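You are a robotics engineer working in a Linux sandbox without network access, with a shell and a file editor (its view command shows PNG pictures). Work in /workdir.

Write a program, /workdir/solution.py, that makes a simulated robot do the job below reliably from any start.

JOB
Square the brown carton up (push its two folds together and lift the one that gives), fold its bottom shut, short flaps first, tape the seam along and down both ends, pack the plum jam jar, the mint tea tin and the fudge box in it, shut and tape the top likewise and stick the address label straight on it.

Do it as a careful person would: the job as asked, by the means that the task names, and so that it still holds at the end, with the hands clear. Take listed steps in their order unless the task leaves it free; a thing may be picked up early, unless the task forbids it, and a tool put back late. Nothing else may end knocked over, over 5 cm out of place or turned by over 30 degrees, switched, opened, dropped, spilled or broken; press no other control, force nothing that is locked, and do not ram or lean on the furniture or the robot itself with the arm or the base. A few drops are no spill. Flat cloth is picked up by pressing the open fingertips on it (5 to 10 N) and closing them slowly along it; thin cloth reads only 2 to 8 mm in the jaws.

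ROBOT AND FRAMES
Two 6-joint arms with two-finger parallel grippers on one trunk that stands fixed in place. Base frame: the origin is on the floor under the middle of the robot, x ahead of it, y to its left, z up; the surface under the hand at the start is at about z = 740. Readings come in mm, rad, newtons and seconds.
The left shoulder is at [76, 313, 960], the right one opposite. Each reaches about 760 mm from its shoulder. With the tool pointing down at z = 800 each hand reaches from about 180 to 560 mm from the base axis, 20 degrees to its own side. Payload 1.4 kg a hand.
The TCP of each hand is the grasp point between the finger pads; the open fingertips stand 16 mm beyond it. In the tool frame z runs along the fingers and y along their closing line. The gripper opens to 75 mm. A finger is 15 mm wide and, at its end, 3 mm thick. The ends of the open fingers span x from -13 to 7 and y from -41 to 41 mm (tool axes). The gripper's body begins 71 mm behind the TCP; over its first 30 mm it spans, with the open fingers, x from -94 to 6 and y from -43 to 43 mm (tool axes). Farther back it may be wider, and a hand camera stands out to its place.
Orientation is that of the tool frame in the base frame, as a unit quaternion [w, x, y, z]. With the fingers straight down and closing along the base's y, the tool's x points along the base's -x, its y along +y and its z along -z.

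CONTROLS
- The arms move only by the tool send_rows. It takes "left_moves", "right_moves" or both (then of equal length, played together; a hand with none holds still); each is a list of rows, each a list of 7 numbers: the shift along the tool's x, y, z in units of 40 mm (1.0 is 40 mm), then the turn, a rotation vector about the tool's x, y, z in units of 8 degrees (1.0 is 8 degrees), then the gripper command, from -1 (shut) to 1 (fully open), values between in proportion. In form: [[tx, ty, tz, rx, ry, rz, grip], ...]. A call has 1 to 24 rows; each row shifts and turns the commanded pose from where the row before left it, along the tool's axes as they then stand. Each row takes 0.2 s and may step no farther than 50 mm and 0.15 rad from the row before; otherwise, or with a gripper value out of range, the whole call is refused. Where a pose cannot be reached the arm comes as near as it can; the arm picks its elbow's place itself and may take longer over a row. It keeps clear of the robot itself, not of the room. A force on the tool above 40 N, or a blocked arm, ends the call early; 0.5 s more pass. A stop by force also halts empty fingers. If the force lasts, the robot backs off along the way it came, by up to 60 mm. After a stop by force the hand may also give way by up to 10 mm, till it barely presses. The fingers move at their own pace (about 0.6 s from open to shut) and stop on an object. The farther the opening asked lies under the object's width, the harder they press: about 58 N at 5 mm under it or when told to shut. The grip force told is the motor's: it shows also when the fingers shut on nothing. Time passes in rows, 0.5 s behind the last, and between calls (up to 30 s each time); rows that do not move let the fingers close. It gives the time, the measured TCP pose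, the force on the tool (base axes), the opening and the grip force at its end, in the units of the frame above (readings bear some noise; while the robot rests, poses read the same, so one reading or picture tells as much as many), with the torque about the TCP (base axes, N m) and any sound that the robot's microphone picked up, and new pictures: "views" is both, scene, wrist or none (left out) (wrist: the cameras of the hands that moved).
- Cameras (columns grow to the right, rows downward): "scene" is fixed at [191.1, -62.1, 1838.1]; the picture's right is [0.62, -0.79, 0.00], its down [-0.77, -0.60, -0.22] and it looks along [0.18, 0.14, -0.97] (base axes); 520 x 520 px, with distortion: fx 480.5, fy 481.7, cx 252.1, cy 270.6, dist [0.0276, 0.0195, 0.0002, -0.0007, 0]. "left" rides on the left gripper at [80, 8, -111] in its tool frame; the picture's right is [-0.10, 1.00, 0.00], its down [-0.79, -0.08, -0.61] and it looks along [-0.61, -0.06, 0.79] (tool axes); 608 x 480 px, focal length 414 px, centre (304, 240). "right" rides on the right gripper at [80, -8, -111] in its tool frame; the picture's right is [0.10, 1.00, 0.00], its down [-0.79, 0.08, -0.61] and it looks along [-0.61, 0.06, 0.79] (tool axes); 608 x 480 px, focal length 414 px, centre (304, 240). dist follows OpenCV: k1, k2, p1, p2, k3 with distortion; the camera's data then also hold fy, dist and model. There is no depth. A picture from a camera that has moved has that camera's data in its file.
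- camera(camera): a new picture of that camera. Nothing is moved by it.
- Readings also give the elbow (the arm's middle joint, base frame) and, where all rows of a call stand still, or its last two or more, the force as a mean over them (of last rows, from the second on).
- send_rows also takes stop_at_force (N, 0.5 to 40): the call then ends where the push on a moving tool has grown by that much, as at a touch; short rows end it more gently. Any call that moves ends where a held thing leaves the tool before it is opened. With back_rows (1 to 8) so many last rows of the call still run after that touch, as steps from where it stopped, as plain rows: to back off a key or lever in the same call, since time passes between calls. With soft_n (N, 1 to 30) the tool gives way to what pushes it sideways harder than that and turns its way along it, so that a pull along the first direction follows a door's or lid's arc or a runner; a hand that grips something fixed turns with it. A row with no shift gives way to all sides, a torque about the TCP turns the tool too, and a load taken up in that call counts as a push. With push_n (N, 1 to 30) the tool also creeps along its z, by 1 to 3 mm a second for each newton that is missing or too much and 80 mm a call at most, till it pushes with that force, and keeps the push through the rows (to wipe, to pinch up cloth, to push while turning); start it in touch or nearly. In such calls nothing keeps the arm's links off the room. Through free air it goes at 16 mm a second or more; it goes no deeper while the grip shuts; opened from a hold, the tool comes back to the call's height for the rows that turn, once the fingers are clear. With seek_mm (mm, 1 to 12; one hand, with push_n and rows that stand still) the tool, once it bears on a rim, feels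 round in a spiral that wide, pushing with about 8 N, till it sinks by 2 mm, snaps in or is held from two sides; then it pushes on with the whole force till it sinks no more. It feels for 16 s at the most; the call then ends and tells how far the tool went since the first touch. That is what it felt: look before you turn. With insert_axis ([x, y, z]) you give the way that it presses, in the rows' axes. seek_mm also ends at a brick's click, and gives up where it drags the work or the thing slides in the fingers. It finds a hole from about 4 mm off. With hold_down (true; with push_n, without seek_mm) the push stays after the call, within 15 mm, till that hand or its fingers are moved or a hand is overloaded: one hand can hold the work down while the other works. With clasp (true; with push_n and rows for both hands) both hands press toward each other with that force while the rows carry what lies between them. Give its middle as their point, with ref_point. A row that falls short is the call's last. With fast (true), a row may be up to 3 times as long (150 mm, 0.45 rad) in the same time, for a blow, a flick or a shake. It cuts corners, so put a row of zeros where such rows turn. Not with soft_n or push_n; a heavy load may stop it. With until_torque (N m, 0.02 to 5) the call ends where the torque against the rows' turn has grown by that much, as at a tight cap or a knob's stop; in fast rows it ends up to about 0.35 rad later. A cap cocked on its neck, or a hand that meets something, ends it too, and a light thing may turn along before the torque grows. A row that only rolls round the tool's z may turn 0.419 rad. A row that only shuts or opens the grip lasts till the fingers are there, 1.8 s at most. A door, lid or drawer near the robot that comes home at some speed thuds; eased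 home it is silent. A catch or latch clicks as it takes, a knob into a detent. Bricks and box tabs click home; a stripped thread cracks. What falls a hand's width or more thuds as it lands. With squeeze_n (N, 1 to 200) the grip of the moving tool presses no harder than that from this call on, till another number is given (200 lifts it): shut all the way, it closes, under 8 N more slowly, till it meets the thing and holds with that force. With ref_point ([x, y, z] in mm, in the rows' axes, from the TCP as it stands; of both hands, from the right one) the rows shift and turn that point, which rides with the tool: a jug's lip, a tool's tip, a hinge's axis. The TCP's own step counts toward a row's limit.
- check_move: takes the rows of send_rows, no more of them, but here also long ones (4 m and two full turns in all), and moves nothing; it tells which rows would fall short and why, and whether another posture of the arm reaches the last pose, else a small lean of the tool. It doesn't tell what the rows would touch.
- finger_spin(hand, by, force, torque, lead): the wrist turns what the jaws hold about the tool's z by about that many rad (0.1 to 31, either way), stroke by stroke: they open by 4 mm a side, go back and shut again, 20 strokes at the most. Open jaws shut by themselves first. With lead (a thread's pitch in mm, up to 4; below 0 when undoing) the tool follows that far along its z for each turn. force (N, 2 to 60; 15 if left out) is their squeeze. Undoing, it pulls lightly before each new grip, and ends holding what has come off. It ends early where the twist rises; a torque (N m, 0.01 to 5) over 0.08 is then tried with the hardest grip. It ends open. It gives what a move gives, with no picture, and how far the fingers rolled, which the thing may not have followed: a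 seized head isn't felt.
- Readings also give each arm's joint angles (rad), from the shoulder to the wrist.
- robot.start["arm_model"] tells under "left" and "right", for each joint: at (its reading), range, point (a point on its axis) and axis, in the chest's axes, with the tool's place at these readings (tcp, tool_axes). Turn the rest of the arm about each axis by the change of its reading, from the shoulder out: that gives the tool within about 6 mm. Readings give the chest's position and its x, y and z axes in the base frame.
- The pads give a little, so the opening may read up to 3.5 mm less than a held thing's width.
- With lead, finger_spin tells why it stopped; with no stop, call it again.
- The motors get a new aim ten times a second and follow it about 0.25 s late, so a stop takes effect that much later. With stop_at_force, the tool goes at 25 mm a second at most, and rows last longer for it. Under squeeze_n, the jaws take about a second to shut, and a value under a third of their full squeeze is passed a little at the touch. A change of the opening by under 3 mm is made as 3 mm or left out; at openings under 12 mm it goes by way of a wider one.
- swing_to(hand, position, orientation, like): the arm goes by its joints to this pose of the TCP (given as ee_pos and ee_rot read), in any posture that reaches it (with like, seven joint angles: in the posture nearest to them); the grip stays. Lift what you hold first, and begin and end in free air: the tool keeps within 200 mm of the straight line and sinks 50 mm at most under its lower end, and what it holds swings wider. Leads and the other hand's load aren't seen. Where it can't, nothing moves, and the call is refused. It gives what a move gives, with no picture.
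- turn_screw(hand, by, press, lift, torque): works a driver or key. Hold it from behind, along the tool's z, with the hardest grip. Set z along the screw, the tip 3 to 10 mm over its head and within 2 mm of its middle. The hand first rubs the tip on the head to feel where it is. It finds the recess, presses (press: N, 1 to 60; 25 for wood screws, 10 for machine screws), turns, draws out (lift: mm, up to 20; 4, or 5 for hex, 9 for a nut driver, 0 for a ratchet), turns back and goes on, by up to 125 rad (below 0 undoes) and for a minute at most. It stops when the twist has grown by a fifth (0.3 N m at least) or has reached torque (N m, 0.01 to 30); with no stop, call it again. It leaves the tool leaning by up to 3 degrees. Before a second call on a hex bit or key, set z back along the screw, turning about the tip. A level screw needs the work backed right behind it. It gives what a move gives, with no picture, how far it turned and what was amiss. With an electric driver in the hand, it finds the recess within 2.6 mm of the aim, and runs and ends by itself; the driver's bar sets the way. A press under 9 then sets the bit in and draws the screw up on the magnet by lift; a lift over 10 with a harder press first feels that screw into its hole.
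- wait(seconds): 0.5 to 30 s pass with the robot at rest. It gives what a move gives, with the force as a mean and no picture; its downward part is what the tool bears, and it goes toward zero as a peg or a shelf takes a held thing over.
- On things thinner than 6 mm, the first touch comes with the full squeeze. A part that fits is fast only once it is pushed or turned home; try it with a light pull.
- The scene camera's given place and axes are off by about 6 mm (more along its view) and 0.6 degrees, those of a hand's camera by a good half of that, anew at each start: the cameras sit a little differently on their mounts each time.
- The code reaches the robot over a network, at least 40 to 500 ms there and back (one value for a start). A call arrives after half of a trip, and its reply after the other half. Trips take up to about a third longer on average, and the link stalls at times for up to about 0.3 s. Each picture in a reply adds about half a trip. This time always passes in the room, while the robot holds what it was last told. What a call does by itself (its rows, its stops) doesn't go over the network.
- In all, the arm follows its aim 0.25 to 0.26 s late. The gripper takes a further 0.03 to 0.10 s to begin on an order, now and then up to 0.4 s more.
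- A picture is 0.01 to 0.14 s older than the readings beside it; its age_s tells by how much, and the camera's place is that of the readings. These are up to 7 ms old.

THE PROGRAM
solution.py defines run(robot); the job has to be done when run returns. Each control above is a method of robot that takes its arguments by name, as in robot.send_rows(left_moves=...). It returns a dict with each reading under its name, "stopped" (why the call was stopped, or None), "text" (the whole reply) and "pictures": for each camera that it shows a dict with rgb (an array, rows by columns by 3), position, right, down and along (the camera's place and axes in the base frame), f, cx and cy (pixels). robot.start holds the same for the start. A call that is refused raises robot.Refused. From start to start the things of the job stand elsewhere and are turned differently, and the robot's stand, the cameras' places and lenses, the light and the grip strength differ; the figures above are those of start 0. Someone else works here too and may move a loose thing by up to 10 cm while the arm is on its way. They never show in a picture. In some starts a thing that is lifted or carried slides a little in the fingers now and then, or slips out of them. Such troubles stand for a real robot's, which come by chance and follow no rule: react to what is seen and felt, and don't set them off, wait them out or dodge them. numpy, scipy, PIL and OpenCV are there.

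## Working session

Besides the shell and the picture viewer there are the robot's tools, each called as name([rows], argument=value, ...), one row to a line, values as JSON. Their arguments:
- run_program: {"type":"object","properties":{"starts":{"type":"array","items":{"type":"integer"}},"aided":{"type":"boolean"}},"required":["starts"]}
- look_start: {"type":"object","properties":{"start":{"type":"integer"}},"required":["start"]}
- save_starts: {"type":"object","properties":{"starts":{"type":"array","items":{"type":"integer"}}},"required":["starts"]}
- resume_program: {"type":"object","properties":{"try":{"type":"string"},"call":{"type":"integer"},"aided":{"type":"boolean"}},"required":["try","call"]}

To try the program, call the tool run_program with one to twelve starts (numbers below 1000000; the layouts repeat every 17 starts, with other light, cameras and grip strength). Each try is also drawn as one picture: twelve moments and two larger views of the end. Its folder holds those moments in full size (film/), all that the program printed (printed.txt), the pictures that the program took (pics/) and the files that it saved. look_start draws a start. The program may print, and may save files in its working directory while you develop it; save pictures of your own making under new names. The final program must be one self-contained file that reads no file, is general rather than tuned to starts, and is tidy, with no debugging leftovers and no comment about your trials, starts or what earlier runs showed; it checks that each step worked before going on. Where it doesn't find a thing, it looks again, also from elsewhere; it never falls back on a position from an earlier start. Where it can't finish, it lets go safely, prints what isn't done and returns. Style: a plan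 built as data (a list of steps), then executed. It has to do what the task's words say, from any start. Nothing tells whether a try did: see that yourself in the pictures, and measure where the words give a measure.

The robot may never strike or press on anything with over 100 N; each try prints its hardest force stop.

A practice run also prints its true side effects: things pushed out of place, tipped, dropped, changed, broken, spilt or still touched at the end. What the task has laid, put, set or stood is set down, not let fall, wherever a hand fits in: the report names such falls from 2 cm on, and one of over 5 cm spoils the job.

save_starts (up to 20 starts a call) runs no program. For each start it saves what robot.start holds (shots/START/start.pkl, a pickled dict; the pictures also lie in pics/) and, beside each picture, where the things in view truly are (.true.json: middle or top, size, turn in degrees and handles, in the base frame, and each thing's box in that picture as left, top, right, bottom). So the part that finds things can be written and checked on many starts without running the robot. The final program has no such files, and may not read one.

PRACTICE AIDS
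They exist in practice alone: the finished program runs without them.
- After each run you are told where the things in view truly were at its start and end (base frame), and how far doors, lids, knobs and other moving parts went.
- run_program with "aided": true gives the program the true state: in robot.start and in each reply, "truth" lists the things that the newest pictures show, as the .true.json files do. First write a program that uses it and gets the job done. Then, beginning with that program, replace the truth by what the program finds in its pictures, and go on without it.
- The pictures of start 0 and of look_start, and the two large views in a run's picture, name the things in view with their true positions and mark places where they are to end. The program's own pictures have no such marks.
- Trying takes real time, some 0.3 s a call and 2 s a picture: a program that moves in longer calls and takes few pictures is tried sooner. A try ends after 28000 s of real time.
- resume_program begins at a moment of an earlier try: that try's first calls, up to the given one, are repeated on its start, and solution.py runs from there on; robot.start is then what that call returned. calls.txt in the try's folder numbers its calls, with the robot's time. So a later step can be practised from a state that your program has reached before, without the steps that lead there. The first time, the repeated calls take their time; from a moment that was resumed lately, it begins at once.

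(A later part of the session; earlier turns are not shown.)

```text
truly, at the start (base frame, mm): brown carton middle [466.0, 23.0, 742.0], turned -114.0 degrees; plum jam jar middle [590.0, 258.0, 778.0], turned 178.0 degrees; brown carton inside top [426.0, 41.0, 818.0], turned -114.0 degrees; mint tea tin middle [485.0, 262.0, 779.0], turned 178.0 degrees; fudge box middle [538.0, 345.0, 764.0], turned -180.0 degrees; address label middle [534.0, -308.0, 815.0], turned -95.0 degrees; brown carton back bottom flap middle [324.0, -78.0, 751.0], turned to 0.0 degrees (shut 90.0, open 0.0); brown carton right bottom flap middle [313.0, -111.0, 744.0], turned to -0.0 degrees (shut 90.0, open 0.0); brown carton back wall middle [405.0, -114.0, 751.0], turned to 178.0 degrees (shut 90.0, open 0.0); brown carton right wall middle [391.0, -146.0, 744.0], turned to 2.0 degrees (shut 90.0, open 0.0); brown carton back top flap middle [486.0, -150.0, 751.0], turned to 0.0 degrees (shut 90.0, open 0.0); brown carton right top flap middle [468.0, -181.0, 744.0], turned to -0.0 degrees (shut 90.0, open 0.0); brown carton front bottom flap middle [385.0, 59.0, 742.0], turned to 0.0 degrees (shut 90.0, open 0.0); brown carton left bottom flap middle [403.0, 90.0, 748.0], turned to 0.0 degrees (shut 90.0, open 0.0); brown carton left wall middle [481.0, 55.0, 748.0], turned to 2.0 degrees (shut 90.0, open 0.0); brown carton front top flap middle [547.0, -14.0, 742.0], turned to 0.0 degrees (shut 90.0, open 0.0)
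truly, at the end (base frame, mm): brown carton middle [485.0, 151.0, 792.0], turned -20.0 degrees; address label middle [454.0, 50.0, 845.0], turned -110.0 degrees; brown carton left top flap middle [393.0, 104.0, 839.0], turned to 90.0 degrees (shut 90.0, open 0.0); brown carton back top flap middle [452.0, 41.0, 843.0], turned to 90.2 degrees (shut 90.0, open 0.0); brown carton left wall middle [357.0, 115.0, 792.0], turned to 87.5 degrees (shut 90.0, open 0.0); brown carton front top flap middle [472.0, 115.0, 843.0], turned to 90.3 degrees (shut 90.0, open 0.0); brown carton back wall middle [439.0, 5.0, 792.0], turned to 92.5 degrees (shut 90.0, open 0.0); brown carton right top flap middle [531.0, 52.0, 839.0], turned to 89.9 degrees (shut 90.0, open 0.0); brown carton left bottom flap middle [393.0, 104.0, 745.0], turned to 89.7 degrees (shut 90.0, open 0.0); brown carton right wall middle [567.0, 40.0, 792.0], turned to 87.5 degrees (shut 90.0, open 0.0); gift tray middle [536.0, 300.0, 746.0], turned 178.0 degrees; label feeder middle [560.0, -310.0, 777.0], turned -95.0 degrees; carton leaflet middle [748.0, -185.0, 873.0], turned -89.0 degrees
truly, parts that move: brown carton back bottom flap turns from 90 (shut) to 0 (open) degrees: 0 at the start, -11.2 to 90.3 on the way, 90 at the end; brown carton right bottom flap turns from 90 (shut) to 0 (open) degrees: -0 at the start, -1.2 to 164.1 on the way, 89.7 at the end; brown carton back wall turns from 90 (shut) to 0 (open) degrees: 178 at the start, 45 to 178 on the way, 92.5 at the end; brown carton right wall turns from 90 (shut) to 0 (open) degrees: 2 at the start, 2 to 135 on the way, 87.5 at the end; brown carton back top flap turns from 90 (shut) to 0 (open) degrees: 0 at the start, -3.9 to 90.3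 on the way, 90.2 at the end; brown carton right top flap turns from 90 (shut) to 0 (open) degrees: -0 at the start, -0 to 107.1 on the way, 89.9 at the end; brown carton front bottom flap turns from 90 (shut) to 0 (open) degrees: 0 at the start, 0 to 90.3 on the way, 90.2 at the end; brown carton left bottom flap turns from 90 (shut) to 0 (open) degrees: 0 at the start, 0 to 104.5 on the way, 89.7 at the end
The carton is packed, taped and labelled.

start 446: the program ran to its end; ended at 1824 s after 775 calls; force stops 0; side effects: none; picture: runs/122_start446/film.png
truly, at the start (base frame, mm): brown carton middle [400.0, 92.0, 742.0], turned -92.0 degrees; plum jam jar middle [444.0, 467.0, 778.0], turned -49.0 degrees; brown carton inside top [356.0, 94.0, 818.0], turned -92.0 degrees; mint tea tin middle [513.0, 389.0, 779.0], turned -49.0 degrees; fudge box middle [416.0, 370.0, 764.0], turned -47.0 degrees; address label middle [465.0, -257.0, 815.0], turned -78.0 degrees; blue tape gun middle [351.0, -447.0, 769.0], turned -2.0 degrees; label feeder middle [490.0, -251.0, 777.0], turned -78.0 degrees; brown carton right bottom flap middle [308.0, -90.0, 744.0], turned to -0.0 degrees (shut 90.0, open 0.0); brown carton right wall middle [393.0, -93.0, 744.0], turned to 2.0 degrees (shut 90.0, open 0.0); gift tray middle [450.0, 400.0, 746.0], turned -49.0 degrees; brown carton back bottom flap middle [306.0, -54.0, 751.0], turned to 0.0 degrees (shut 90.0, open 0.0); brown carton back wall middle [395.0, -58.0, 751.0], turned to 178.0 degrees (shut 90.0, open 0.0); brown carton right top flap middle [478.0, -96.0, 744.0], turned to -0.0 degrees (shut 90.0, open 0.0); brown carton back top flap middle [483.0, -61.0, 751.0], turned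 to 0.0 degrees (shut 90.0, open 0.0)
truly, at the end (base frame, mm): brown carton middle [477.0, 119.0, 792.0], turned -16.0 degrees; address label middle [452.0, 20.0, 845.0], turned -106.0 degrees; brown carton left top flap middle [389.0, 66.0, 839.0], turned to 90.0 degrees (shut 90.0, open 0.0); brown carton back top flap middle [452.0, 7.0, 843.0], turned to 90.3 degrees (shut 90.0, open 0.0); brown carton front top flap middle [467.0, 83.0, 843.0], turned to 90.3 degrees (shut 90.0, open 0.0); brown carton left wall middle [352.0, 75.0, 792.0], turned to 87.4 degrees (shut 90.0, open 0.0); brown carton back wall middle [442.0, -30.0, 792.0], turned to 92.6 degrees (shut 90.0, open 0.0); brown carton right top flap middle [530.0, 23.0, 839.0], turned to 90.0 degrees (shut 90.0, open 0.0); label feeder middle [490.0, -251.0, 777.0], turned -78.0 degrees; brown carton back bottom flap middle [452.0, 7.0, 742.0], turned to 90.0 degrees (shut 90.0, open 0.0); brown carton right wall middle [567.0, 14.0, 792.0], turned to 87.4 degrees (shut 90.0, open 0.0); gift tray middle [450.0, 400.0, 746.0], turned -49.0 degrees; blue tape gun middle [357.0, -461.0, 769.0], turned -4.0 degrees
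truly, parts that move: brown carton right bottom flap turns from 90 (shut) to 0 (open) degrees: -0 at the start, -0.7 to 161.5 on the way, 89.7 at the end; brown carton right wall turns from 90 (shut) to 0 (open) degrees: 2 at the start, 2 to 135 on the way, 87.4 at the end; brown carton back bottom flap turns from 90 (shut) to 0 (open) degrees: 0 at the start, -17.6 to 90.3 on the way, 90 at the end; brown carton back wall turns from 90 (shut) to 0 (open) degrees: 178 at the start, 45 to 178 on the way, 92.6 at the end; brown carton right top flap turns from 90 (shut) to 0 (open) degrees: -0 at the start, -0 to 105.3 on the way, 90 at the end; brown carton back top flap turns from 90 (shut) to 0 (open) degrees: 0 at the start, -1.2 to 90.3 on the way, 90.3 at the end; brown carton left wall turns from 90 (shut) to 0 (open) degrees: 2 at the start, 2 to 135 on the way, 87.4 at the end; brown carton left bottom flap turns from 90 (shut) to 0 (open) degrees: 0 at the start, 0 to 102.1 on the way, 89.7 at the end
The carton is packed, taped and labelled.

start 447: the program ran to its end; ended at 1691 s after 745 calls; force stops 0; side effects: none; picture: runs/122_start447/film.png
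truly, at the start (base frame, mm): brown carton middle [455.0, 100.0, 742.0], turned -90.0 degrees; plum jam jar middle [629.0, 470.0, 778.0], turned -42.0 degrees; brown carton inside top [410.0, 100.0, 818.0], turned -90.0 degrees; mint tea tin middle [707.0, 399.0, 779.0], turned -42.0 degrees; fudge box middle [613.0, 370.0, 764.0], turned -40.0 degrees; address label middle [524.0, -255.0, 815.0], turned -90.0 degrees; brown carton back bottom flap middle [366.0, -50.0, 751.0], turned to 0.0 degrees (shut 90.0, open 0.0); brown carton front bottom flap middle [366.0, 100.0, 742.0], turned to 0.0 degrees (shut 90.0, open 0.0); brown carton back wall middle [455.0, -50.0, 751.0], turned to 178.0 degrees (shut 90.0, open 0.0); brown carton left bottom flap middle [370.0, 135.0, 748.0], turned to 0.0 degrees (shut 90.0, open 0.0); brown carton left wall middle [455.0, 135.0, 748.0], turned to 2.0 degrees (shut 90.0, open 0.0); brown carton back top flap middle [544.0, -50.0, 751.0], turned to 0.0 degrees (shut 90.0, open 0.0); brown carton front top flap middle [544.0, 100.0, 742.0], turned to 0.0 degrees (shut 90.0, open 0.0); brown carton left top flap middle [540.0, 135.0, 748.0], turned to 0.0 degrees (shut 90.0, open 0.0); label feeder middle [550.0, -255.0, 777.0], turned -90.0 degrees
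truly, at the end (base frame, mm): brown carton middle [472.0, 120.0, 792.0], turned -12.0 degrees; address label middle [458.0, 19.0, 845.0], turned -101.0 degrees; brown carton left top flap middle [387.0, 61.0, 839.0], turned to 90.0 degrees (shut 90.0, open 0.0); brown carton back top flap middle [453.0, 6.0, 843.0], turned to 90.2 degrees (shut 90.0, open 0.0); brown carton front top flap middle [464.0, 83.0, 843.0], turned to 90.3 degrees (shut 90.0, open 0.0); brown carton left wall middle [349.0, 67.0, 792.0], turned to 88.3 degrees (shut 90.0, open 0.0); brown carton back wall middle [445.0, -31.0, 792.0], turned to 91.7 degrees (shut 90.0, open 0.0); brown carton right top flap middle [530.0, 29.0, 839.0], turned to 89.9 degrees (shut 90.0, open 0.0); brown carton right wall middle [568.0, 22.0, 792.0], turned to 88.3 degrees (shut 90.0, open 0.0); label feeder middle [550.0, -255.0, 777.0], turned -90.0 degrees; blue tape gun middle [495.0, -407.0, 769.0], turned 0.0 degrees
truly, parts that move: brown carton back bottom flap turns from 90 (shut) to 0 (open) degrees: 0 at the start, -10.3 to 90.3 on the way, 90 at the end; brown carton front bottom flap turns from 90 (shut) to 0 (open) degrees: 0 at the start, 0 to 90.3 on the way, 90 at the end; brown carton back wall turns from 90 (shut) to 0 (open) degrees: 178 at the start, 45 to 178 on the way, 91.7 at the end; brown carton left bottom flap turns from 90 (shut) to 0 (open) degrees: 0 at the start, 0 to 109.5 on the way, 89.7 at the end; brown carton left wall turns from 90 (shut) to 0 (open) degrees: 2 at the start, 2 to 135 on the way, 88.3 at the end; brown carton back top flap turns from 90 (shut) to 0 (open) degrees: 0 at the start, -2.4 to 90.3 on the way, 90.2 at the end; brown carton front top flap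 turns from 90 (shut) to 0 (open) degrees: 0 at the start, -0.9 to 90.3 on the way, 90.3 at the end; brown carton left top flap turns from 90 (shut) to 0 (open) degrees: 0 at the start, 0 to 158.8 on the way, 90 at the end
The carton is packed, taped and labelled.

start 448: the program ran to its end; ended at 2076 s after 948 calls; force stops 0; side effects: none; picture: runs/122_start448/film.png
truly, at the start (base frame, mm): brown carton middle [437.0, 173.0, 742.0], turned -96.0 degrees; plum jam jar middle [514.0, 402.0, 778.0], turned 101.0 degrees; brown carton inside top [393.0, 178.0, 818.0], turned -96.0 degrees; mint tea tin middle [494.0, 505.0, 779.0], turned 101.0 degrees; fudge box middle [587.0, 472.0, 764.0], turned 103.0 degrees; address label middle [535.0, -198.0, 815.0], turned -97.0 degrees; brown carton back bottom flap middle [332.0, 34.0, 751.0], turned to 0.0 degrees (shut 90.0, open 0.0); brown carton back wall middle [421.0, 24.0, 751.0], turned to 178.0 degrees (shut 90.0, open 0.0); brown carton left bottom flap middle [357.0, 217.0, 748.0], turned to 0.0 degrees (shut 90.0, open 0.0); brown carton front bottom flap middle [349.0, 183.0, 742.0], turned to 0.0 degrees (shut 90.0, open 0.0); brown carton left wall middle [441.0, 208.0, 748.0], turned to 2.0 degrees (shut 90.0, open 0.0); brown carton back top flap middle [509.0, 14.0, 751.0], turned to 0.0 degrees (shut 90.0, open 0.0); brown carton front top flap middle [526.0, 163.0, 742.0], turned to 0.0 degrees (shut 90.0, open 0.0); brown carton left top flap middle [525.0, 199.0, 748.0], turned to 0.0 degrees (shut 90.0, open 0.0); gift tray middle [543.0, 463.0, 746.0], turned 101.0 degrees; label feeder middle [561.0, -201.0, 777.0], turned -97.0 degrees
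truly, at the end (base frame, mm): brown carton middle [483.0, 132.0, 792.0], turned -18.0 degrees; address label middle [451.0, 30.0, 845.0], turned -108.0 degrees; brown carton left top flap middle [388.0, 82.0, 839.0], turned to 90.0 degrees (shut 90.0, open 0.0); brown carton back top flap middle [446.0, 23.0, 843.0], turned to 90.3 degrees (shut 90.0, open 0.0); brown carton front top flap middle [471.0, 96.0, 843.0], turned to 90.3 degrees (shut 90.0, open 0.0); brown carton left wall middle [352.0, 94.0, 792.0], turned to 90.2 degrees (shut 90.0, open 0.0); brown carton back wall middle [434.0, -14.0, 792.0], turned to 89.8 degrees (shut 90.0, open 0.0); brown carton right top flap middle [528.0, 37.0, 839.0], turned to 89.9 degrees (shut 90.0, open 0.0); brown carton front bottom flap middle [471.0, 96.0, 742.0], turned to 90.0 degrees (shut 90.0, open 0.0); label feeder middle [560.0, -201.0, 777.0], turned -97.0 degrees; brown carton right wall middle [565.0, 24.0, 792.0], turned to 90.2 degrees (shut 90.0, open 0.0); blue tape gun middle [449.0, -378.0, 769.0], turned -11.0 degrees; gift tray middle [543.0, 464.0, 746.0], turned 101.0 degrees
truly, parts that move: brown carton back bottom flap turns from 90 (shut) to 0 (open) degrees: 0 at the start, -10.5 to 90.3 on the way, 90 at the end; brown carton back wall turns from 90 (shut) to 0 (open) degrees: 178 at the start, 45 to 178 on the way, 89.8 at the end; brown carton left bottom flap turns from 90 (shut) to 0 (open) degrees: 0 at the start, 0 to 106.2 on the way, 89.8 at the end; brown carton front bottom flap turns from 90 (shut) to 0 (open) degrees: 0 at the start, 0 to 90.3 on the way, 90 at the end; brown carton left wall turns from 90 (shut) to 0 (open) degrees: 2 at the start, 2 to 135 on the way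, 90.2 at the end; brown carton back top flap turns from 90 (shut) to 0 (open) degrees: 0 at the start, -7.5 to 90.3 on the way, 90.3 at the end; brown carton front top flap turns from 90 (shut) to 0 (open) degrees: 0 at the start, -1.4 to 90.3 on the way, 90.3 at the end; brown carton left top flap turns from 90 (shut) to 0 (open) degrees: 0 at the start, 0 to 162.1 on the way, 90 at the end
trouble as I tape the bottom: the left hand does not hold the flaps shut
trouble as I tape the bottom: the strip did not run in one piece
The carton is packed, taped and labelled.

start 453: the program ran to its end; ended at 2297 s after 926 calls; force stops 0; side effects: pk tray was pushed out of place; picture: runs/122_start453/film.png
truly, at the start (base frame, mm): plum jam jar middle [564.0, -176.0, 778.0], turned 98.0 degrees; brown carton inside top [219.0, -169.0, 818.0], turned -111.0 degrees; mint tea tin middle [550.0, -72.0, 779.0], turned 98.0 degrees; fudge box middle [641.0, -111.0, 764.0], turned 100.0 degrees; address label middle [87.0, -529.0, 815.0], turned -142.0 degrees; brown carton back top flap middle [289.0, -357.0, 751.0], turned to 0.0 degrees (shut 90.0, open 0.0); brown carton back wall middle [207.0, -325.0, 751.0], turned to 178.0 degrees (shut 90.0, open 0.0); carton leaflet middle [398.0, -612.0, 873.0], turned -143.0 degrees; brown carton back bottom flap middle [124.0, -292.0, 751.0], turned to 0.0 degrees (shut 90.0, open 0.0); brown carton front top flap middle [344.0, -217.0, 742.0], turned to 0.0 degrees (shut 90.0, open 0.0); label feeder middle [103.0, -549.0, 777.0], turned -142.0 degrees; brown carton left top flap middle [353.0, -183.0, 748.0], turned to 0.0 degrees (shut 90.0, open 0.0); brown carton left wall middle [274.0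, -152.0, 748.0], turned to 2.0 degrees (shut 90.0, open 0.0); brown carton front bottom flap middle [178.0, -153.0, 742.0], turned to 0.0 degrees (shut 90.0, open 0.0); brown carton left bottom flap middle [194.0, -121.0, 748.0], turned to 0.0 degrees (shut 90.0, open 0.0)
truly, at the end (base frame, mm): brown carton middle [524.0, -31.0, 792.0], turned -42.0 degrees; brown carton inside top [473.0, -88.0, 748.0], turned -42.0 degrees; mint tea tin middle [513.0, -165.0, 782.0], turned 75.0 degrees; fudge box middle [476.0, -92.0, 767.0], turned 137.0 degrees; address label middle [87.0, -529.0, 815.0], turned -142.0 degrees; brown carton back top flap middle [440.0, -130.0, 874.0], turned to 37.2 degrees (shut 90.0, open 0.0); brown carton back wall middle [424.0, -148.0, 793.0], turned to 91.4 degrees (shut 90.0, open 0.0); carton leaflet middle [398.0, -612.0, 873.0], turned -143.0 degrees; brown carton right top flap middle [529.0, -139.0, 841.0], turned to 87.3 degrees (shut 90.0, open 0.0); brown carton left top flap middle [420.0, -39.0, 840.0], turned to 88.2 degrees (shut 90.0, open 0.0); label feeder middle [103.0, -549.0, 777.0], turned -142.0 degrees; brown carton front top flap middle [504.0, -53.0, 866.0], turned to 52.9 degrees (shut 90.0, open 0.0); brown carton right wall middle [558.0, -164.0, 792.0], turned to 88.6 degrees (shut 90.0, open 0.0)
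truly, parts that move: brown carton back top flap turns from 90 (shut) to 0 (open) degrees: 0 at the start, -0.4 to 74.2 on the way, 37.2 at the end; brown carton back wall turns from 90 (shut) to 0 (open) degrees: 178 at the start, 45 to 178 on the way, 91.4 at the end; brown carton back bottom flap turns from 90 (shut) to 0 (open) degrees: 0 at the start, -11.7 to 90.3 on the way, 90 at the end; brown carton front top flap turns from 90 (shut) to 0 (open) degrees: 0 at the start, -0.8 to 90.3 on the way, 52.9 at the end; brown carton left top flap turns from 90 (shut) to 0 (open) degrees: 0 at the start, 0 to 157.4 on the way, 88.2 at the end; brown carton left wall turns from 90 (shut) to 0 (open) degrees: 2 at the start, 2 to 135 on the way, 88.6 at the end; brown carton front bottom flap turns from 90 (shut) to 0 (open) degrees: 0 at the start, -0.1 to 90.3 on the way, 90 at the end; brown carton left bottom flap turns from 90 (shut) to 0 (open) degrees: 0 at the start, 0 to 107.7 on the way, 89.7 at the end
trouble as I pack the fudge box: no room or reach for the hands
trouble as I pack the fudge box: no room or reach for the hands
trouble as I pack the fudge box: no room or reach for the hands
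trouble as I pack the fudge box: no room or reach for the hands
trouble as I put the tray back: no room for the tray
I could not bring the top within the tape gun's reach: it did not work. Not done: bring the top within the tape gun's reach; tape the top; lay the tape gun down; put the tape gun back; stick the label on; make way for the tray; put the tray back; take the hands away.

start 455: the program ran to its end; ended at 1799 s after 814 calls; force stops 0; side effects: none; picture: runs/122_start455/film.png
truly, at the start (base frame, mm): plum jam jar middle [533.0, -53.0, 778.0], turned -49.0 degrees; brown carton inside top [212.0, -157.0, 818.0], turned -131.0 degrees; mint tea tin middle [601.0, -132.0, 779.0], turned -49.0 degrees; fudge box middle [505.0, -150.0, 764.0], turned -47.0 degrees; address label middle [59.0, -560.0, 815.0], turned -135.0 degrees; brown carton back top flap middle [213.0, -358.0, 751.0], turned to 0.0 degrees (shut 90.0, open 0.0); brown carton front top flap middle [312.0, -245.0, 742.0], turned to 0.0 degrees (shut 90.0, open 0.0); brown carton left top flap middle [333.0, -216.0, 748.0], turned to 0.0 degrees (shut 90.0, open 0.0); brown carton back wall middle [147.0, -299.0, 751.0], turned to 178.0 degrees (shut 90.0, open 0.0); brown carton left wall middle [269.0, -160.0, 748.0], turned to 2.0 degrees (shut 90.0, open 0.0); brown carton front bottom flap middle [179.0, -128.0, 742.0], turned to 0.0 degrees (shut 90.0, open 0.0); brown carton left bottom flap middle [205.0, -104.0, 748.0], turned to 0.0 degrees (shut 90.0, open 0.0); carton leaflet middle [424.0, -623.0, 873.0], turned -130.0 degrees; gift tray middle [539.0, -121.0, 746.0], turned -49.0 degrees; label feeder middle [77.0, -579.0, 777.0], turned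 -135.0 degrees
truly, at the end (base frame, mm): brown carton middle [388.0, -211.0, 792.0], turned -59.0 degrees; address label middle [311.0, -261.0, 845.0], turned -59.0 degrees; brown carton back top flap middle [291.0, -274.0, 843.0], turned to 90.2 degrees (shut 90.0, open 0.0); brown carton left top flap middle [285.0, -189.0, 839.0], turned to 90.0 degrees (shut 90.0, open 0.0); brown carton back wall middle [258.0, -294.0, 792.0], turned to 91.3 degrees (shut 90.0, open 0.0); brown carton right top flap middle [360.0, -316.0, 839.0], turned to 89.9 degrees (shut 90.0, open 0.0); brown carton front top flap middle [355.0, -231.0, 843.0], turned to 90.3 degrees (shut 90.0, open 0.0); brown carton left wall middle [265.0, -157.0, 792.0], turned to 88.7 degrees (shut 90.0, open 0.0); brown carton right wall middle [381.0, -348.0, 792.0], turned to 88.7 degrees (shut 90.0, open 0.0); brown carton left bottom flap middle [285.0, -189.0, 745.0], turned to 89.7 degrees (shut 90.0, open 0.0); label feeder middle [77.0, -579.0, 777.0], turned -135.0 degrees; gift tray middle [548.0, -130.0, 746.0], turned -51.0 degrees; carton leaflet middle [424.0, -623.0, 873.0], turned -130.0 degrees
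truly, parts that move: brown carton back top flap turns from 90 (shut) to 0 (open) degrees: 0 at the start, -4.4 to 90.3 on the way, 90.2 at the end; brown carton front top flap turns from 90 (shut) to 0 (open) degrees: 0 at the start, -0.5 to 90.3 on the way, 90.3 at the end; brown carton left top flap turns from 90 (shut) to 0 (open) degrees: 0 at the start, 0 to 161.5 on the way, 90 at the end; brown carton back wall turns from 90 (shut) to 0 (open) degrees: 178 at the start, 45 to 178 on the way, 91.3 at the end; brown carton left wall turns from 90 (shut) to 0 (open) degrees: 2 at the start, 2 to 135 on the way, 88.7 at the end; brown carton front bottom flap turns from 90 (shut) to 0 (open) degrees: 0 at the start, 0 to 90.3 on the way, 90 at the end; brown carton left bottom flap turns from 90 (shut) to 0 (open) degrees: 0 at the start, 0 to 108.1 on the way, 89.7 at the end; brown carton back bottom flap turns from 90 (shut) to 0 (open) degrees: 0 at the start, -11 to 90.3 on the way, 90 at the end
The carton is packed, taped and labelled.
```

```bash
cd /workdir && md5sum solution.py && cat runs/122_start453/printed.txt && ls runs/122_start453 && wc -l runs/122_start453/calls.txt && ls runs/122_start453/pics | tail -30
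```

```text
10ad153a6b141ab7dd13395532c58332  solution.py
trouble as I pack the fudge box: no room or reach for the hands
trouble as I pack the fudge box: no room or reach for the hands
trouble as I pack the fudge box: no room or reach for the hands
trouble as I pack the fudge box: no room or reach for the hands
trouble as I put the tray back: no room for the tray
I could not bring the top within the tape gun's reach: it did not work. Not done: bring the top within the tape gun's reach; tape the top; lay the tape gun down; put the tape gun back; stick the label on; make way for the tray; put the tray back; take the hands away.
calls.txt
film
film.png
pics
printed.txt
solution.py
926 runs/122_start453/calls.txt
912_right.json
912_right.png
925_scene.json
925_scene.png
926_left.json
926_left.png
927_right.json
927_right.png
929_left.json
929_left.png
931_right.json
931_right.png
944_scene.json
944_scene.png
945_left.json
945_left.png
946_right.json
946_right.png
948_left.json
948_left.png
950_right.json
950_right.png
954_right.json
954_right.png
956_right.json
956_right.png
957_scene.json
957_scene.png
959_right.json
959_right.png
```

View /workdir/runs/122_start453/film.png

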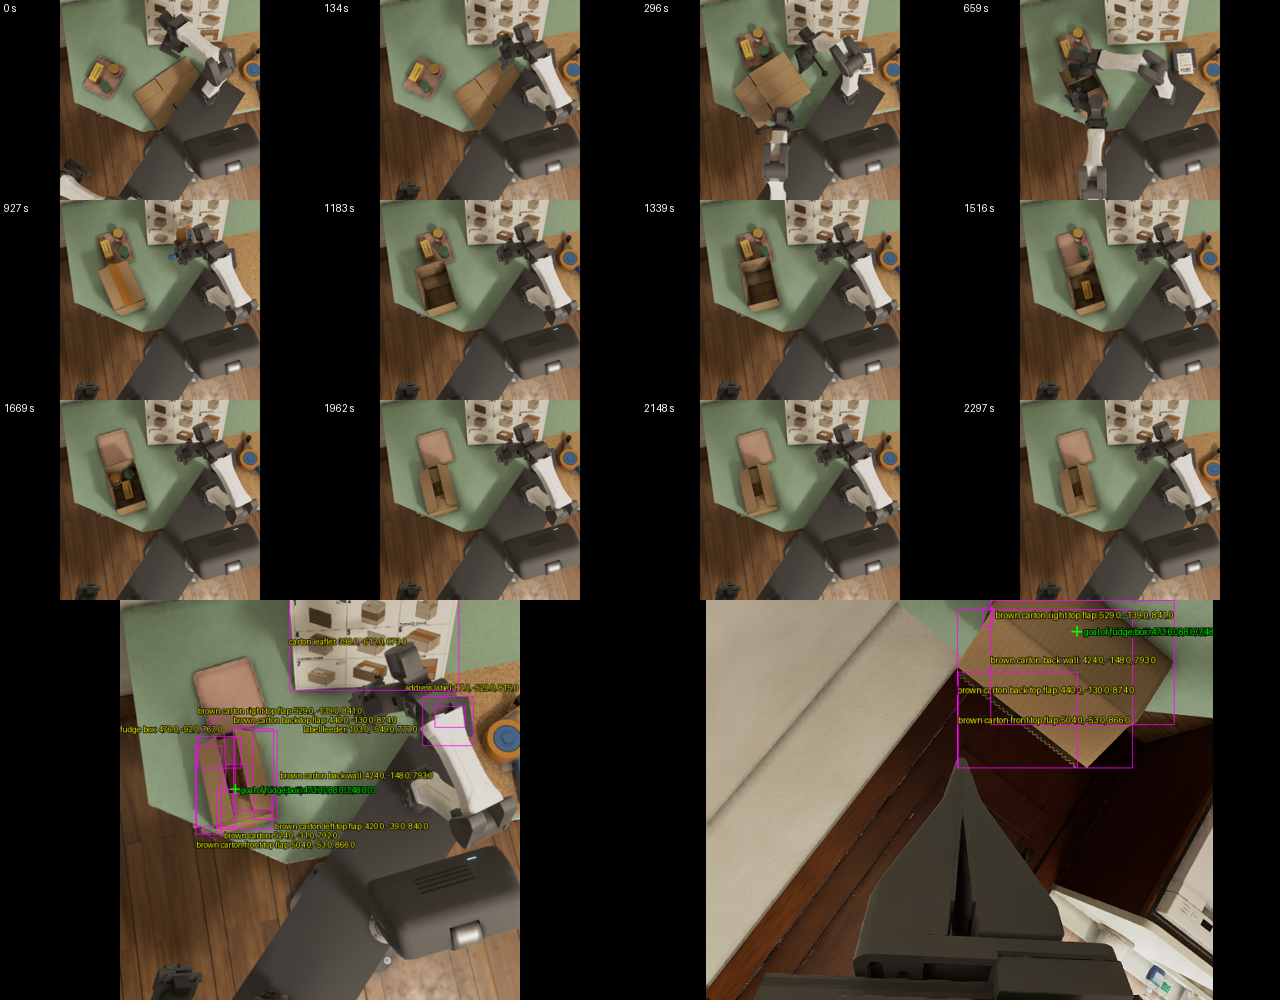

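```bash
cd /workdir && cat src/job.py
```

```text
# ---------------------------------------------------------------- the job

class Job(Body):
    """The robot, and what it has seen of the things and done with them."""

    def __init__(self, robot):
        super().__init__(robot)
        self.places, self.kinds, self.dropped, self.taping_places = {}, dict(KINDS), set(), {}
        self.goods = {goods.name: goods for goods in goods_to_pack()}
        self.points = self.carton = self.seen = self.seen_at = self.gun_home = self.tray_home = self.label = self.label_hold = self.trouble = self.left = None
        self.gun_in_hand, self.strip_laid = GUN_AS_TAKEN, False

    def level(self, name, place):
        """The height that a thing stands at: the tray's floor or the table."""
        if name in self.goods and "tray" in self.places:
            return TABLE + 4 * np.all(abs(apply(inv(self.frame("tray")), vec(*place[:2], 0))[:2]) < (95, 80))
        return TABLE

    def frame(self, name):
        return flat(*self.places[name], self.level(name, self.places[name])) @ self.kinds[name].rest

    def put(self, name, place):
        """Note where a thing stands; what is in the tray goes along with it."""
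        for item in (tray_load(self, place) if name == "tray" and name in self.places else {name: place}).items():
            self.note(*item)

    def note(self, name, place):
        self.places[name] = place
        F = self.frame(name)
        if name == "table":
            self.table = np.float32(apply(F, TABLE_OUTLINE)[:, :2])
        else:
            self.things[name] = [Balls(placed(lying_gun(place), GUN_BALLS))] if name == "gun" else KINDS[name].shapes(F)
        if name == "feeder":
            self.things["label"] = [Box(F @ pose(LABEL_OUTLINE.mean(0)), (*LABEL, 8))]

    def lose(self, arm):
        """What has slipped from a hand is taken to lie under it till it is seen."""
        if arm.holds in self.goods or arm.holds == "gun":
            self.dropped.add(arm.holds)
            self.put(arm.holds, vec(*arm.tip[:2], self.places[arm.holds][2]))
        arm.unload()

    def aside(self):
        """How the places of work shift and turn where the table does not reach across the robot's middle."""
        shifts = np.outer(np.arange(0, 221, 10), (-0.1, -1, -0.11))
        return shifts[np.argmax(np.minimum(self.on_table(shifts + (470, 20, 0)), 150))]

    def expect(self, carton):
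        self.carton, self.things["carton"] = carton, carton.shapes()

    @contextlib.contextmanager
    def imagining(self):
        """Whatever is noted meanwhile of where the things stand is forgotten afterwards."""
        before = dict(self.places), dict(self.things), self.carton
        try:
            yield
        finally:
            self.places, self.things, self.carton = before

    def back_off(self, hand):
        """Withdraw a hand from whatever it has come near to."""
        arm = self.arms[hand]
        if not arm.holds and self.room(hand, arm.q, arm.width) < 15:
            ways = unit(np.array([Z, -arm.pose[:3, 2], Z - arm.pose[:3, 2]]))
            q = ik(hand, shifted(arm.pose, ways[:, None] * vec(15, 30, 45)[:, None]))
            room = self.room(hand, q, arm.width).sum(1) - 999 * (margin(q).min(1) < 0)
            self.move(step=10, **{hand: shifted(arm.pose, 45 * ways[room.argmax()])})


def places_near(job, wish, *ranges):
    return nearest(grid(*ranges).T, wish, (1, 1, 2.5)) + job.aside()


def work_zone(job):
    return lying(vec(450, 30, -10) + job.aside(), 2).shapes() + shut(vec(480, 20, -15) + job.aside(), True).shapes()


def tray_is_clear(job):
    return tray_room(job, job.places["tray"], work_zone(job)) > 20


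def clear_tray_away(job):
    """A tray that stands where the carton is worked on is drawn aside, to where the goods can still be reached."""
    def plan(place):
        plan_dragging(job, place)
        job.worth += min(tray_room(job, place, [*zone, *job.shapes(("table", *tray_load(job, place)))]), 80) / 20
        with job.imagining():
            job.put("tray", place)
            for goods in job.goods.values():
                F = job.frame(goods.name)
                job.best_of(lambda hand: plan_moving(job, hand, goods, F, shifted(F, 90 * Z)), zip(HANDS), 1)

    if not tray_is_clear(job):
        find(job, "tray")
        zone = work_zone(job)
        job.tray_home = job.places["tray"] if job.tray_home is None else job.tray_home
        places = job.places["tray"] + grid(range(-100, 221, 20), range(-300, 301, 25), range(-45, 46, 15)).T
        places = sorted(places, key=lambda place: min(norm((place - arm_base(hand))[:2]) for hand in HANDS))
        drag_tray(job, job.best_place((place for place in places if tray_room(job, place, zone) > 45), plan, 20))


def tray_is_home(job):
    return job.tray_home is None or np.all(gap(flat(*job.tray_home), flat(*job.places["tray"])) < vec(25, 12))


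def tray_can_go_home(job):
    return tray_is_home(job) or can(plan_dragging, job, job.tray_home)


def standing_place(carton):
    return vec(*carton.T[:2, 3], wrap(bearing(carton.T[:, 0]), 180))


def shift_carton_for(job, plan, shifts):
    """Make the least of the shifts after which the plan can be made; the carton lags behind the hands, so an ample one is best."""
    def suits(shift):
        with job.imagining():
            job.expect(Carton(flat(*here + shift, job.carton.T[2, 3]), job.carton.shear, job.carton.flaps))
            return can(job.need_room, job.carton.shapes(), 20) and can(plan, job)

    here, shifts = standing_place(job.carton), nearest(shifts, (0, 0, 0), (1, 1, 2))
    ample = (shift for shift in shifts if suits(shift) and suits(0.7 * shift))
    shift_carton(job, (here + shift for shift in itertools.chain(ample, filter(suits, shifts))))


def make_room_for(job, plan):
    """Slide the upright carton a little, or back towards where it is taped, if that is what the plan needs."""
    if job.carton.T[2, 2] > 0.9 and not any(arm.holds for arm in job.arms.values()) and not can(plan, job):
        back = taping_places(job, job.carton.taped)[:6] - standing_place(job.carton)
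        shifts = np.vstack([back, grid(range(-70, 71, 35), range(-70, 71, 35), (-15, 0, 15)).T])
        shift_carton_for(job, plan, shifts[norm(shifts * (1, 1, 2)) > 20])


def make_way_for_tray(job):
    def plan(job):
        if tray_room(job, job.tray_home, job.carton.shapes()) < 25:
            raise Cramped("no room for the tray")
        plan_dragging(job, job.tray_home)

    if not tray_can_go_home(job):
        shift_carton_for(job, plan, grid(range(-160, 41, 20), range(-160, 161, 20), range(-45, 46, 15)).T)


def put_tray_back(job):
    if not tray_is_home(job):
        drag_tray(job, job.tray_home)
        find(job, "tray")


def plan_squaring(job, place, drifts=((10, 5, 0), (2, 14, -2))):
    """All that is done to the lying carton; it creeps a little meanwhile."""
    if job.carton.shear < LOOSE:
        plan_loosening(job, lying(place, 2))
    plan_pushing(job, lying(place + (6, 0, 0), 12))
    for drift in drifts:
        plan_setting(job, lying(place + drift, 50))
    plan_standing_up(job, lying(place + (4, 8, -5), 92), (place[0], 50, -10) + job.aside())


def lies_well(job):
    return can(plan_squaring, job, job.carton.base(), [(6, 6, 0), (0, 6, -1)])


def spare(job, plan, *args):
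    """How much reach and room a plan has to spare; 0 is plenty."""
    job.worth = 0
    return job.worth if can(plan, job, *args) else -np.inf


def lying_places(job):
    places = places_near(job, (440, 45, -12), range(365, 501, 15), range(-40, 185, 11), range(-36, 21, 8))
    return (place for place in places if can(job.need_room, lying(place, 2).shapes() + lying(place, FULLY_BENT).shapes(), 4))


def draw_carton_near(job):
    def plan(place):
        plan_squaring(job, place)
        plan_slide(job, job.carton, place)

    here = spare(job, plan_squaring, job.carton.base())
    if here < -7:
        place = job.best_place(lying_places(job), plan, 16)
        if spare(job, plan_squaring, place) > here + 1.5:
            slide(job, place)


def make_loose(job):
    if job.carton.shear < LOOSE:
        loosen(job)


def make_square(job):
    """A half open carton that has crept out of its place is first drawn back by its flap."""
    def plan(place):
        plan_setting(job, lying(place, shear))
        plan_standing_up(job, lying(place, 92), (place[0], 50, -10) + job.aside())
        return plan_swinging(job, job.carton, lying_pose(place, shear), 0)

    shear = job.carton.shear
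    if not can(plan_setting, job, job.carton):
        place = job.best_place(lying_places(job), plan, 6)
        carry_by_flap(job, *plan(place), lying(place, shear))
        see_carton(job)
    set_square(job)


def shut(place, below):
    return Carton(upright(place, below), 90, [48, 90, 48, 90] + [90 * below] * 4)


def taping_places(job, below):
    """Where the carton is best taped, standing on its open flaps or on its bottom; a good place has good ones round it."""
    if below not in job.taping_places:
        axes = range(395, 546, 15), range(-30, 96, 25), range(-32, 1, 6)
        places = grid(*axes).T + job.aside()
        cartons = [shut(place, below) for place in places]
        worths = np.maximum([spare(job, plan_gun_run, c) if can(need_footing, job, c) else -5 for c in cartons], -5)
        around = uniform_filter(worths.reshape([len(axis) for axis in axes]), 3, mode="nearest").ravel() - worths
        hopes = worths + around / 2 - norm((places - job.aside() - (470, 20, -15)) / (400, 150, 25))
        first = np.argsort(-hopes)[:16]
        worths = around[first] / 2 + [spare(job, plan_taping, cartons[k]) if worths[k] > -5 else -np.inf for k in first]
        job.taping_places[below] = places[first[np.argsort(-worths)]][:np.isfinite(worths).sum()]
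    return job.taping_places[below]


def stand_carton_up(job):
    places = [*taping_places(job, False)[:6], *places_near(job, (430, 40, -10), range(390, 481, 30), range(10, 101, 30), (-20, 0, 20))]
    place = job.best_place(places, lambda place: plan_standing_up(job, job.carton, place), 3)
    carry_by_flap(job, *plan_standing_up(job, job.carton, place), Carton(upright(place), job.carton.shear))


def bring_to_gun(job):
    places, here = taping_places(job, job.carton.taped), spare(job, plan_taping, job.carton)
    if here < -2 and len(places) and spare(job, plan_taping, shut(places[0], job.carton.taped)) > here + 1:
        shift_carton(job, places)


def packing_places(job):
    def plan(job, place):
        carton = Carton(upright(place, True), 90, [0] * 4 + [90] * 4)
        job.need_room(carton.shapes(), 15)
        for goods in job.goods.values():
            job.best_of(lambda hand, grasp: plan_put_in(job, hand, goods, carton, grasp), itertools.product(HANDS, goods.grasps), 1)

    places = [*taping_places(job, True)[:6], *places_near(job, (450, 30, -15), range(410, 491, 20), (10, 30, 50), (-20, -10))]
    return list(itertools.islice((place for place in places if can(plan, job, place)), 8))


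def can_be_set_down(job):
    return job.carton.taped or job.carton.T[2, 2] < 0.5 and can(plan_setting_down, job, job.carton, packing_places(job))


def make_way(job):
    if job.carton.flaps[[0, 2]].max() > 4.5:
        spread_long_flaps(job)


def fold_short_flap(job, k):
    if not can(fold_flap, job, k):
        see_carton(job)
        if job.carton.flaps[k] <= FOLDED:
            spread_long_flaps(job)
            see_carton(job)
            fold_flap(job, k)


def long_flaps(job):
    """The more open one first."""
    return sorted((0, 2), key=lambda k: job.carton.flaps[k])


def fold_second_long_flap(job):
    k, held = long_flaps(job)
    if can(plan_long_flap, job, job.carton, held, [k]):
        fold_long_flap(job, held, [k])
    else:
        fold_flap(job, k)


def tape(job):
    """After a pass that fails the gun is laid down, to be grasped anew."""
    job.strip_laid = False
    try:
        if not job.holder("gun"):
            take_gun(job)
        tape_seam(job)
    except Failed:
        if job.holder("gun"):
            attempt(job, "lay the tape gun down", put_gun_down)
        raise


def stick_label(job):
    if not job.holder("label"):
        peel_label(job)
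    lay_label(job)
    press_label(job)


def clear_hands(job):
    for hand in HANDS * 3:
        if not can(job.park, hand):
            can(job.back_off, hand)


# A step's words, its action, the look at its outcome, the check, and the plan that the carton's place has to allow.
Step = collections.namedtuple("Step", "what do look done needs", defaults=(None, None, None))
TRIES = 7


def closing(end):
    """The steps that shut and tape the end of the carton that is up."""
    return [
        Step(f"fold the {end}'s near short flap", lambda job: fold_short_flap(job, 3), see_carton,
             lambda job: job.carton.flaps[3] > FOLDED, lambda job: plan_flap(job, 3)),
        Step(f"crease the {end}'s near short flap", lambda job: crease_flap(job, 3), see_carton,
             lambda job: job.carton.flaps[3] > 72, lambda job: plan_crease(job, job.carton, 3)),
        Step(f"fold the {end}'s far short flap", lambda job: fold_short_flap(job, 1), see_carton,
             lambda job: job.carton.flaps[1] > FOLDED, lambda job: plan_flap(job, 1)),
        Step(f"fold the {end}'s first long flap", lambda job: fold_long_flap(job, 1, (0, 2)), see_carton,
             lambda job: job.carton.flaps[[0, 2]].max() > FOLDED and job.carton.flaps[1] > 72,
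             lambda job: plan_long_flap(job, job.carton, 1, (0, 2))),
        Step(f"fold the {end}'s second long flap", fold_second_long_flap, see_carton,
             lambda job: job.carton.flaps[[0, 2]].min() > FOLDED, lambda job: plan_flap(job, long_flaps(job)[0])),
        Step(f"bring the {end} within the tape gun's reach", bring_to_gun, see_carton, lambda job: can(plan_taping, job, job.carton)),
        Step(f"tape the {end}", tape, see_tape, lambda job: job.strip_laid),
        Step("lay the tape gun down", put_gun_down, None, lambda job: not job.holder("gun")),
    ]


PLAN = [
    Step("look round", survey),
    Step("find the things", find_things),
    Step("make room for the work", clear_tray_away, lambda job: job.tray_home is None or find(job, "tray"), tray_is_clear),
    Step("draw the flat carton within reach", draw_carton_near, see_carton, lies_well),
    Step("lift the fold that gives", make_loose, see_carton, lambda job: job.carton.shear > 35 or job.carton.shear >= LOOSE and lies_well(job)),
    Step("push the folds together", push_folds, see_carton, lambda job: job.carton.shear > 35),
    Step("set the carton square", make_square, see_carton, lambda job: job.carton.shear > 76),
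    Step("stand the carton bottom up", stand_carton_up, see_carton, lambda job: job.carton.T[2, 2] > 0.9),
    *closing("bottom"),
    Step("turn the carton on its end", lambda job: turn_on_end(job, packing_places(job)), see_carton,
         can_be_set_down, lambda job: plan_on_end(job, *ON_END)),
    Step("turn the carton open end up", lambda job: turn_open_end_up(job, packing_places(job)), see_carton, lambda job: job.carton.taped),
    Step("spread flaps that lean in", make_way, see_carton, lambda job: True),
    *[Step(f"pack the {name}", lambda job, name=name: pack(job, name), see_carton, lambda job, name=name: job.goods[name].packed,
           lambda job, name=name: plan_taking(job, job.goods[name])) for name in (FUDGE, JAR, TIN)],
    *closing("top"),
    Step("put the tape gun back", put_gun_back, lambda job: find(job, "gun"), gun_is_home),
    Step("stick the label on", stick_label),
    Step("make way for the tray", make_way_for_tray, see_carton, tray_can_go_home),
    Step("put the tray back", put_tray_back, None, tray_is_home),
    Step("take the hands away", clear_hands, see_carton),
]


def attempt(job, what, action):
    """Gives what went wrong, if anything did."""
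    try:
        action(job)
    except (Failed, job.robot.Refused, ValueError, LookupError, cv2.error) as error:
        print(f"trouble as I {what}: {error}")
        for hand in HANDS:
            with contextlib.suppress(Failed, job.robot.Refused):
                job.back_off(hand)
        return error
    return None


def works(job, step):
    """Try a step and look at the outcome; one with no check has worked when nothing went wrong in it."""
    job.trouble = attempt(job, step.what, step.do)
    if step.look and all(attempt(job, "look at the work", step.look) for _ in range(2)):
        raise Failed("I cannot see how the work stands")
    return step.done(job) if step.done else not job.trouble


def carry_out(job, steps):
    """Do each step till it is seen to have worked; where a failure has undone the steps before, go back to them."""
    n, failures = 0, collections.Counter()
    while n < len(steps):
        job.left = steps[n:]
        if works(job, steps[n]):
            n += 1
            continue
        failures[n] += 1
        if failures[n] == TRIES:
            raise Failed(job.trouble or "it did not work")
        if isinstance(job.trouble, Cramped) and steps[n].needs:
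            works(job, Step("make room for the hands", lambda job: make_room_for(job, steps[n].needs), see_carton))
        while n and steps[n - 1].done and not steps[n - 1].done(job):
            n -= 1


def leave_off(job):
    """Set down what the hands hold and take them away."""
    for hand in HANDS:
        held = job.arms[hand].holds
        if held in job.goods:
            attempt(job, "set the goods back", lambda job: set_back(job, hand, job.goods[held]))
        elif held:
            attempt(job, f"put the {held} down", put_gun_down if held == "gun" else lay_label)
    if job.gun_home is not None and not job.holder("gun") and not gun_is_home(job):
        attempt(job, "put the tape gun back", put_gun_back)
    attempt(job, "put the tray back", put_tray_back)
    attempt(job, "take the hands away", clear_hands)


def run(robot):
    job = Job(robot)
    try:
        carry_out(job, PLAN)
        print("The carton is packed, taped and labelled.")
    except Failed as error:
        leave_off(job)
        print(f"I could not {job.left[0].what}: {error}. Not done: {'; '.join(step.what for step in job.left)}.")
```

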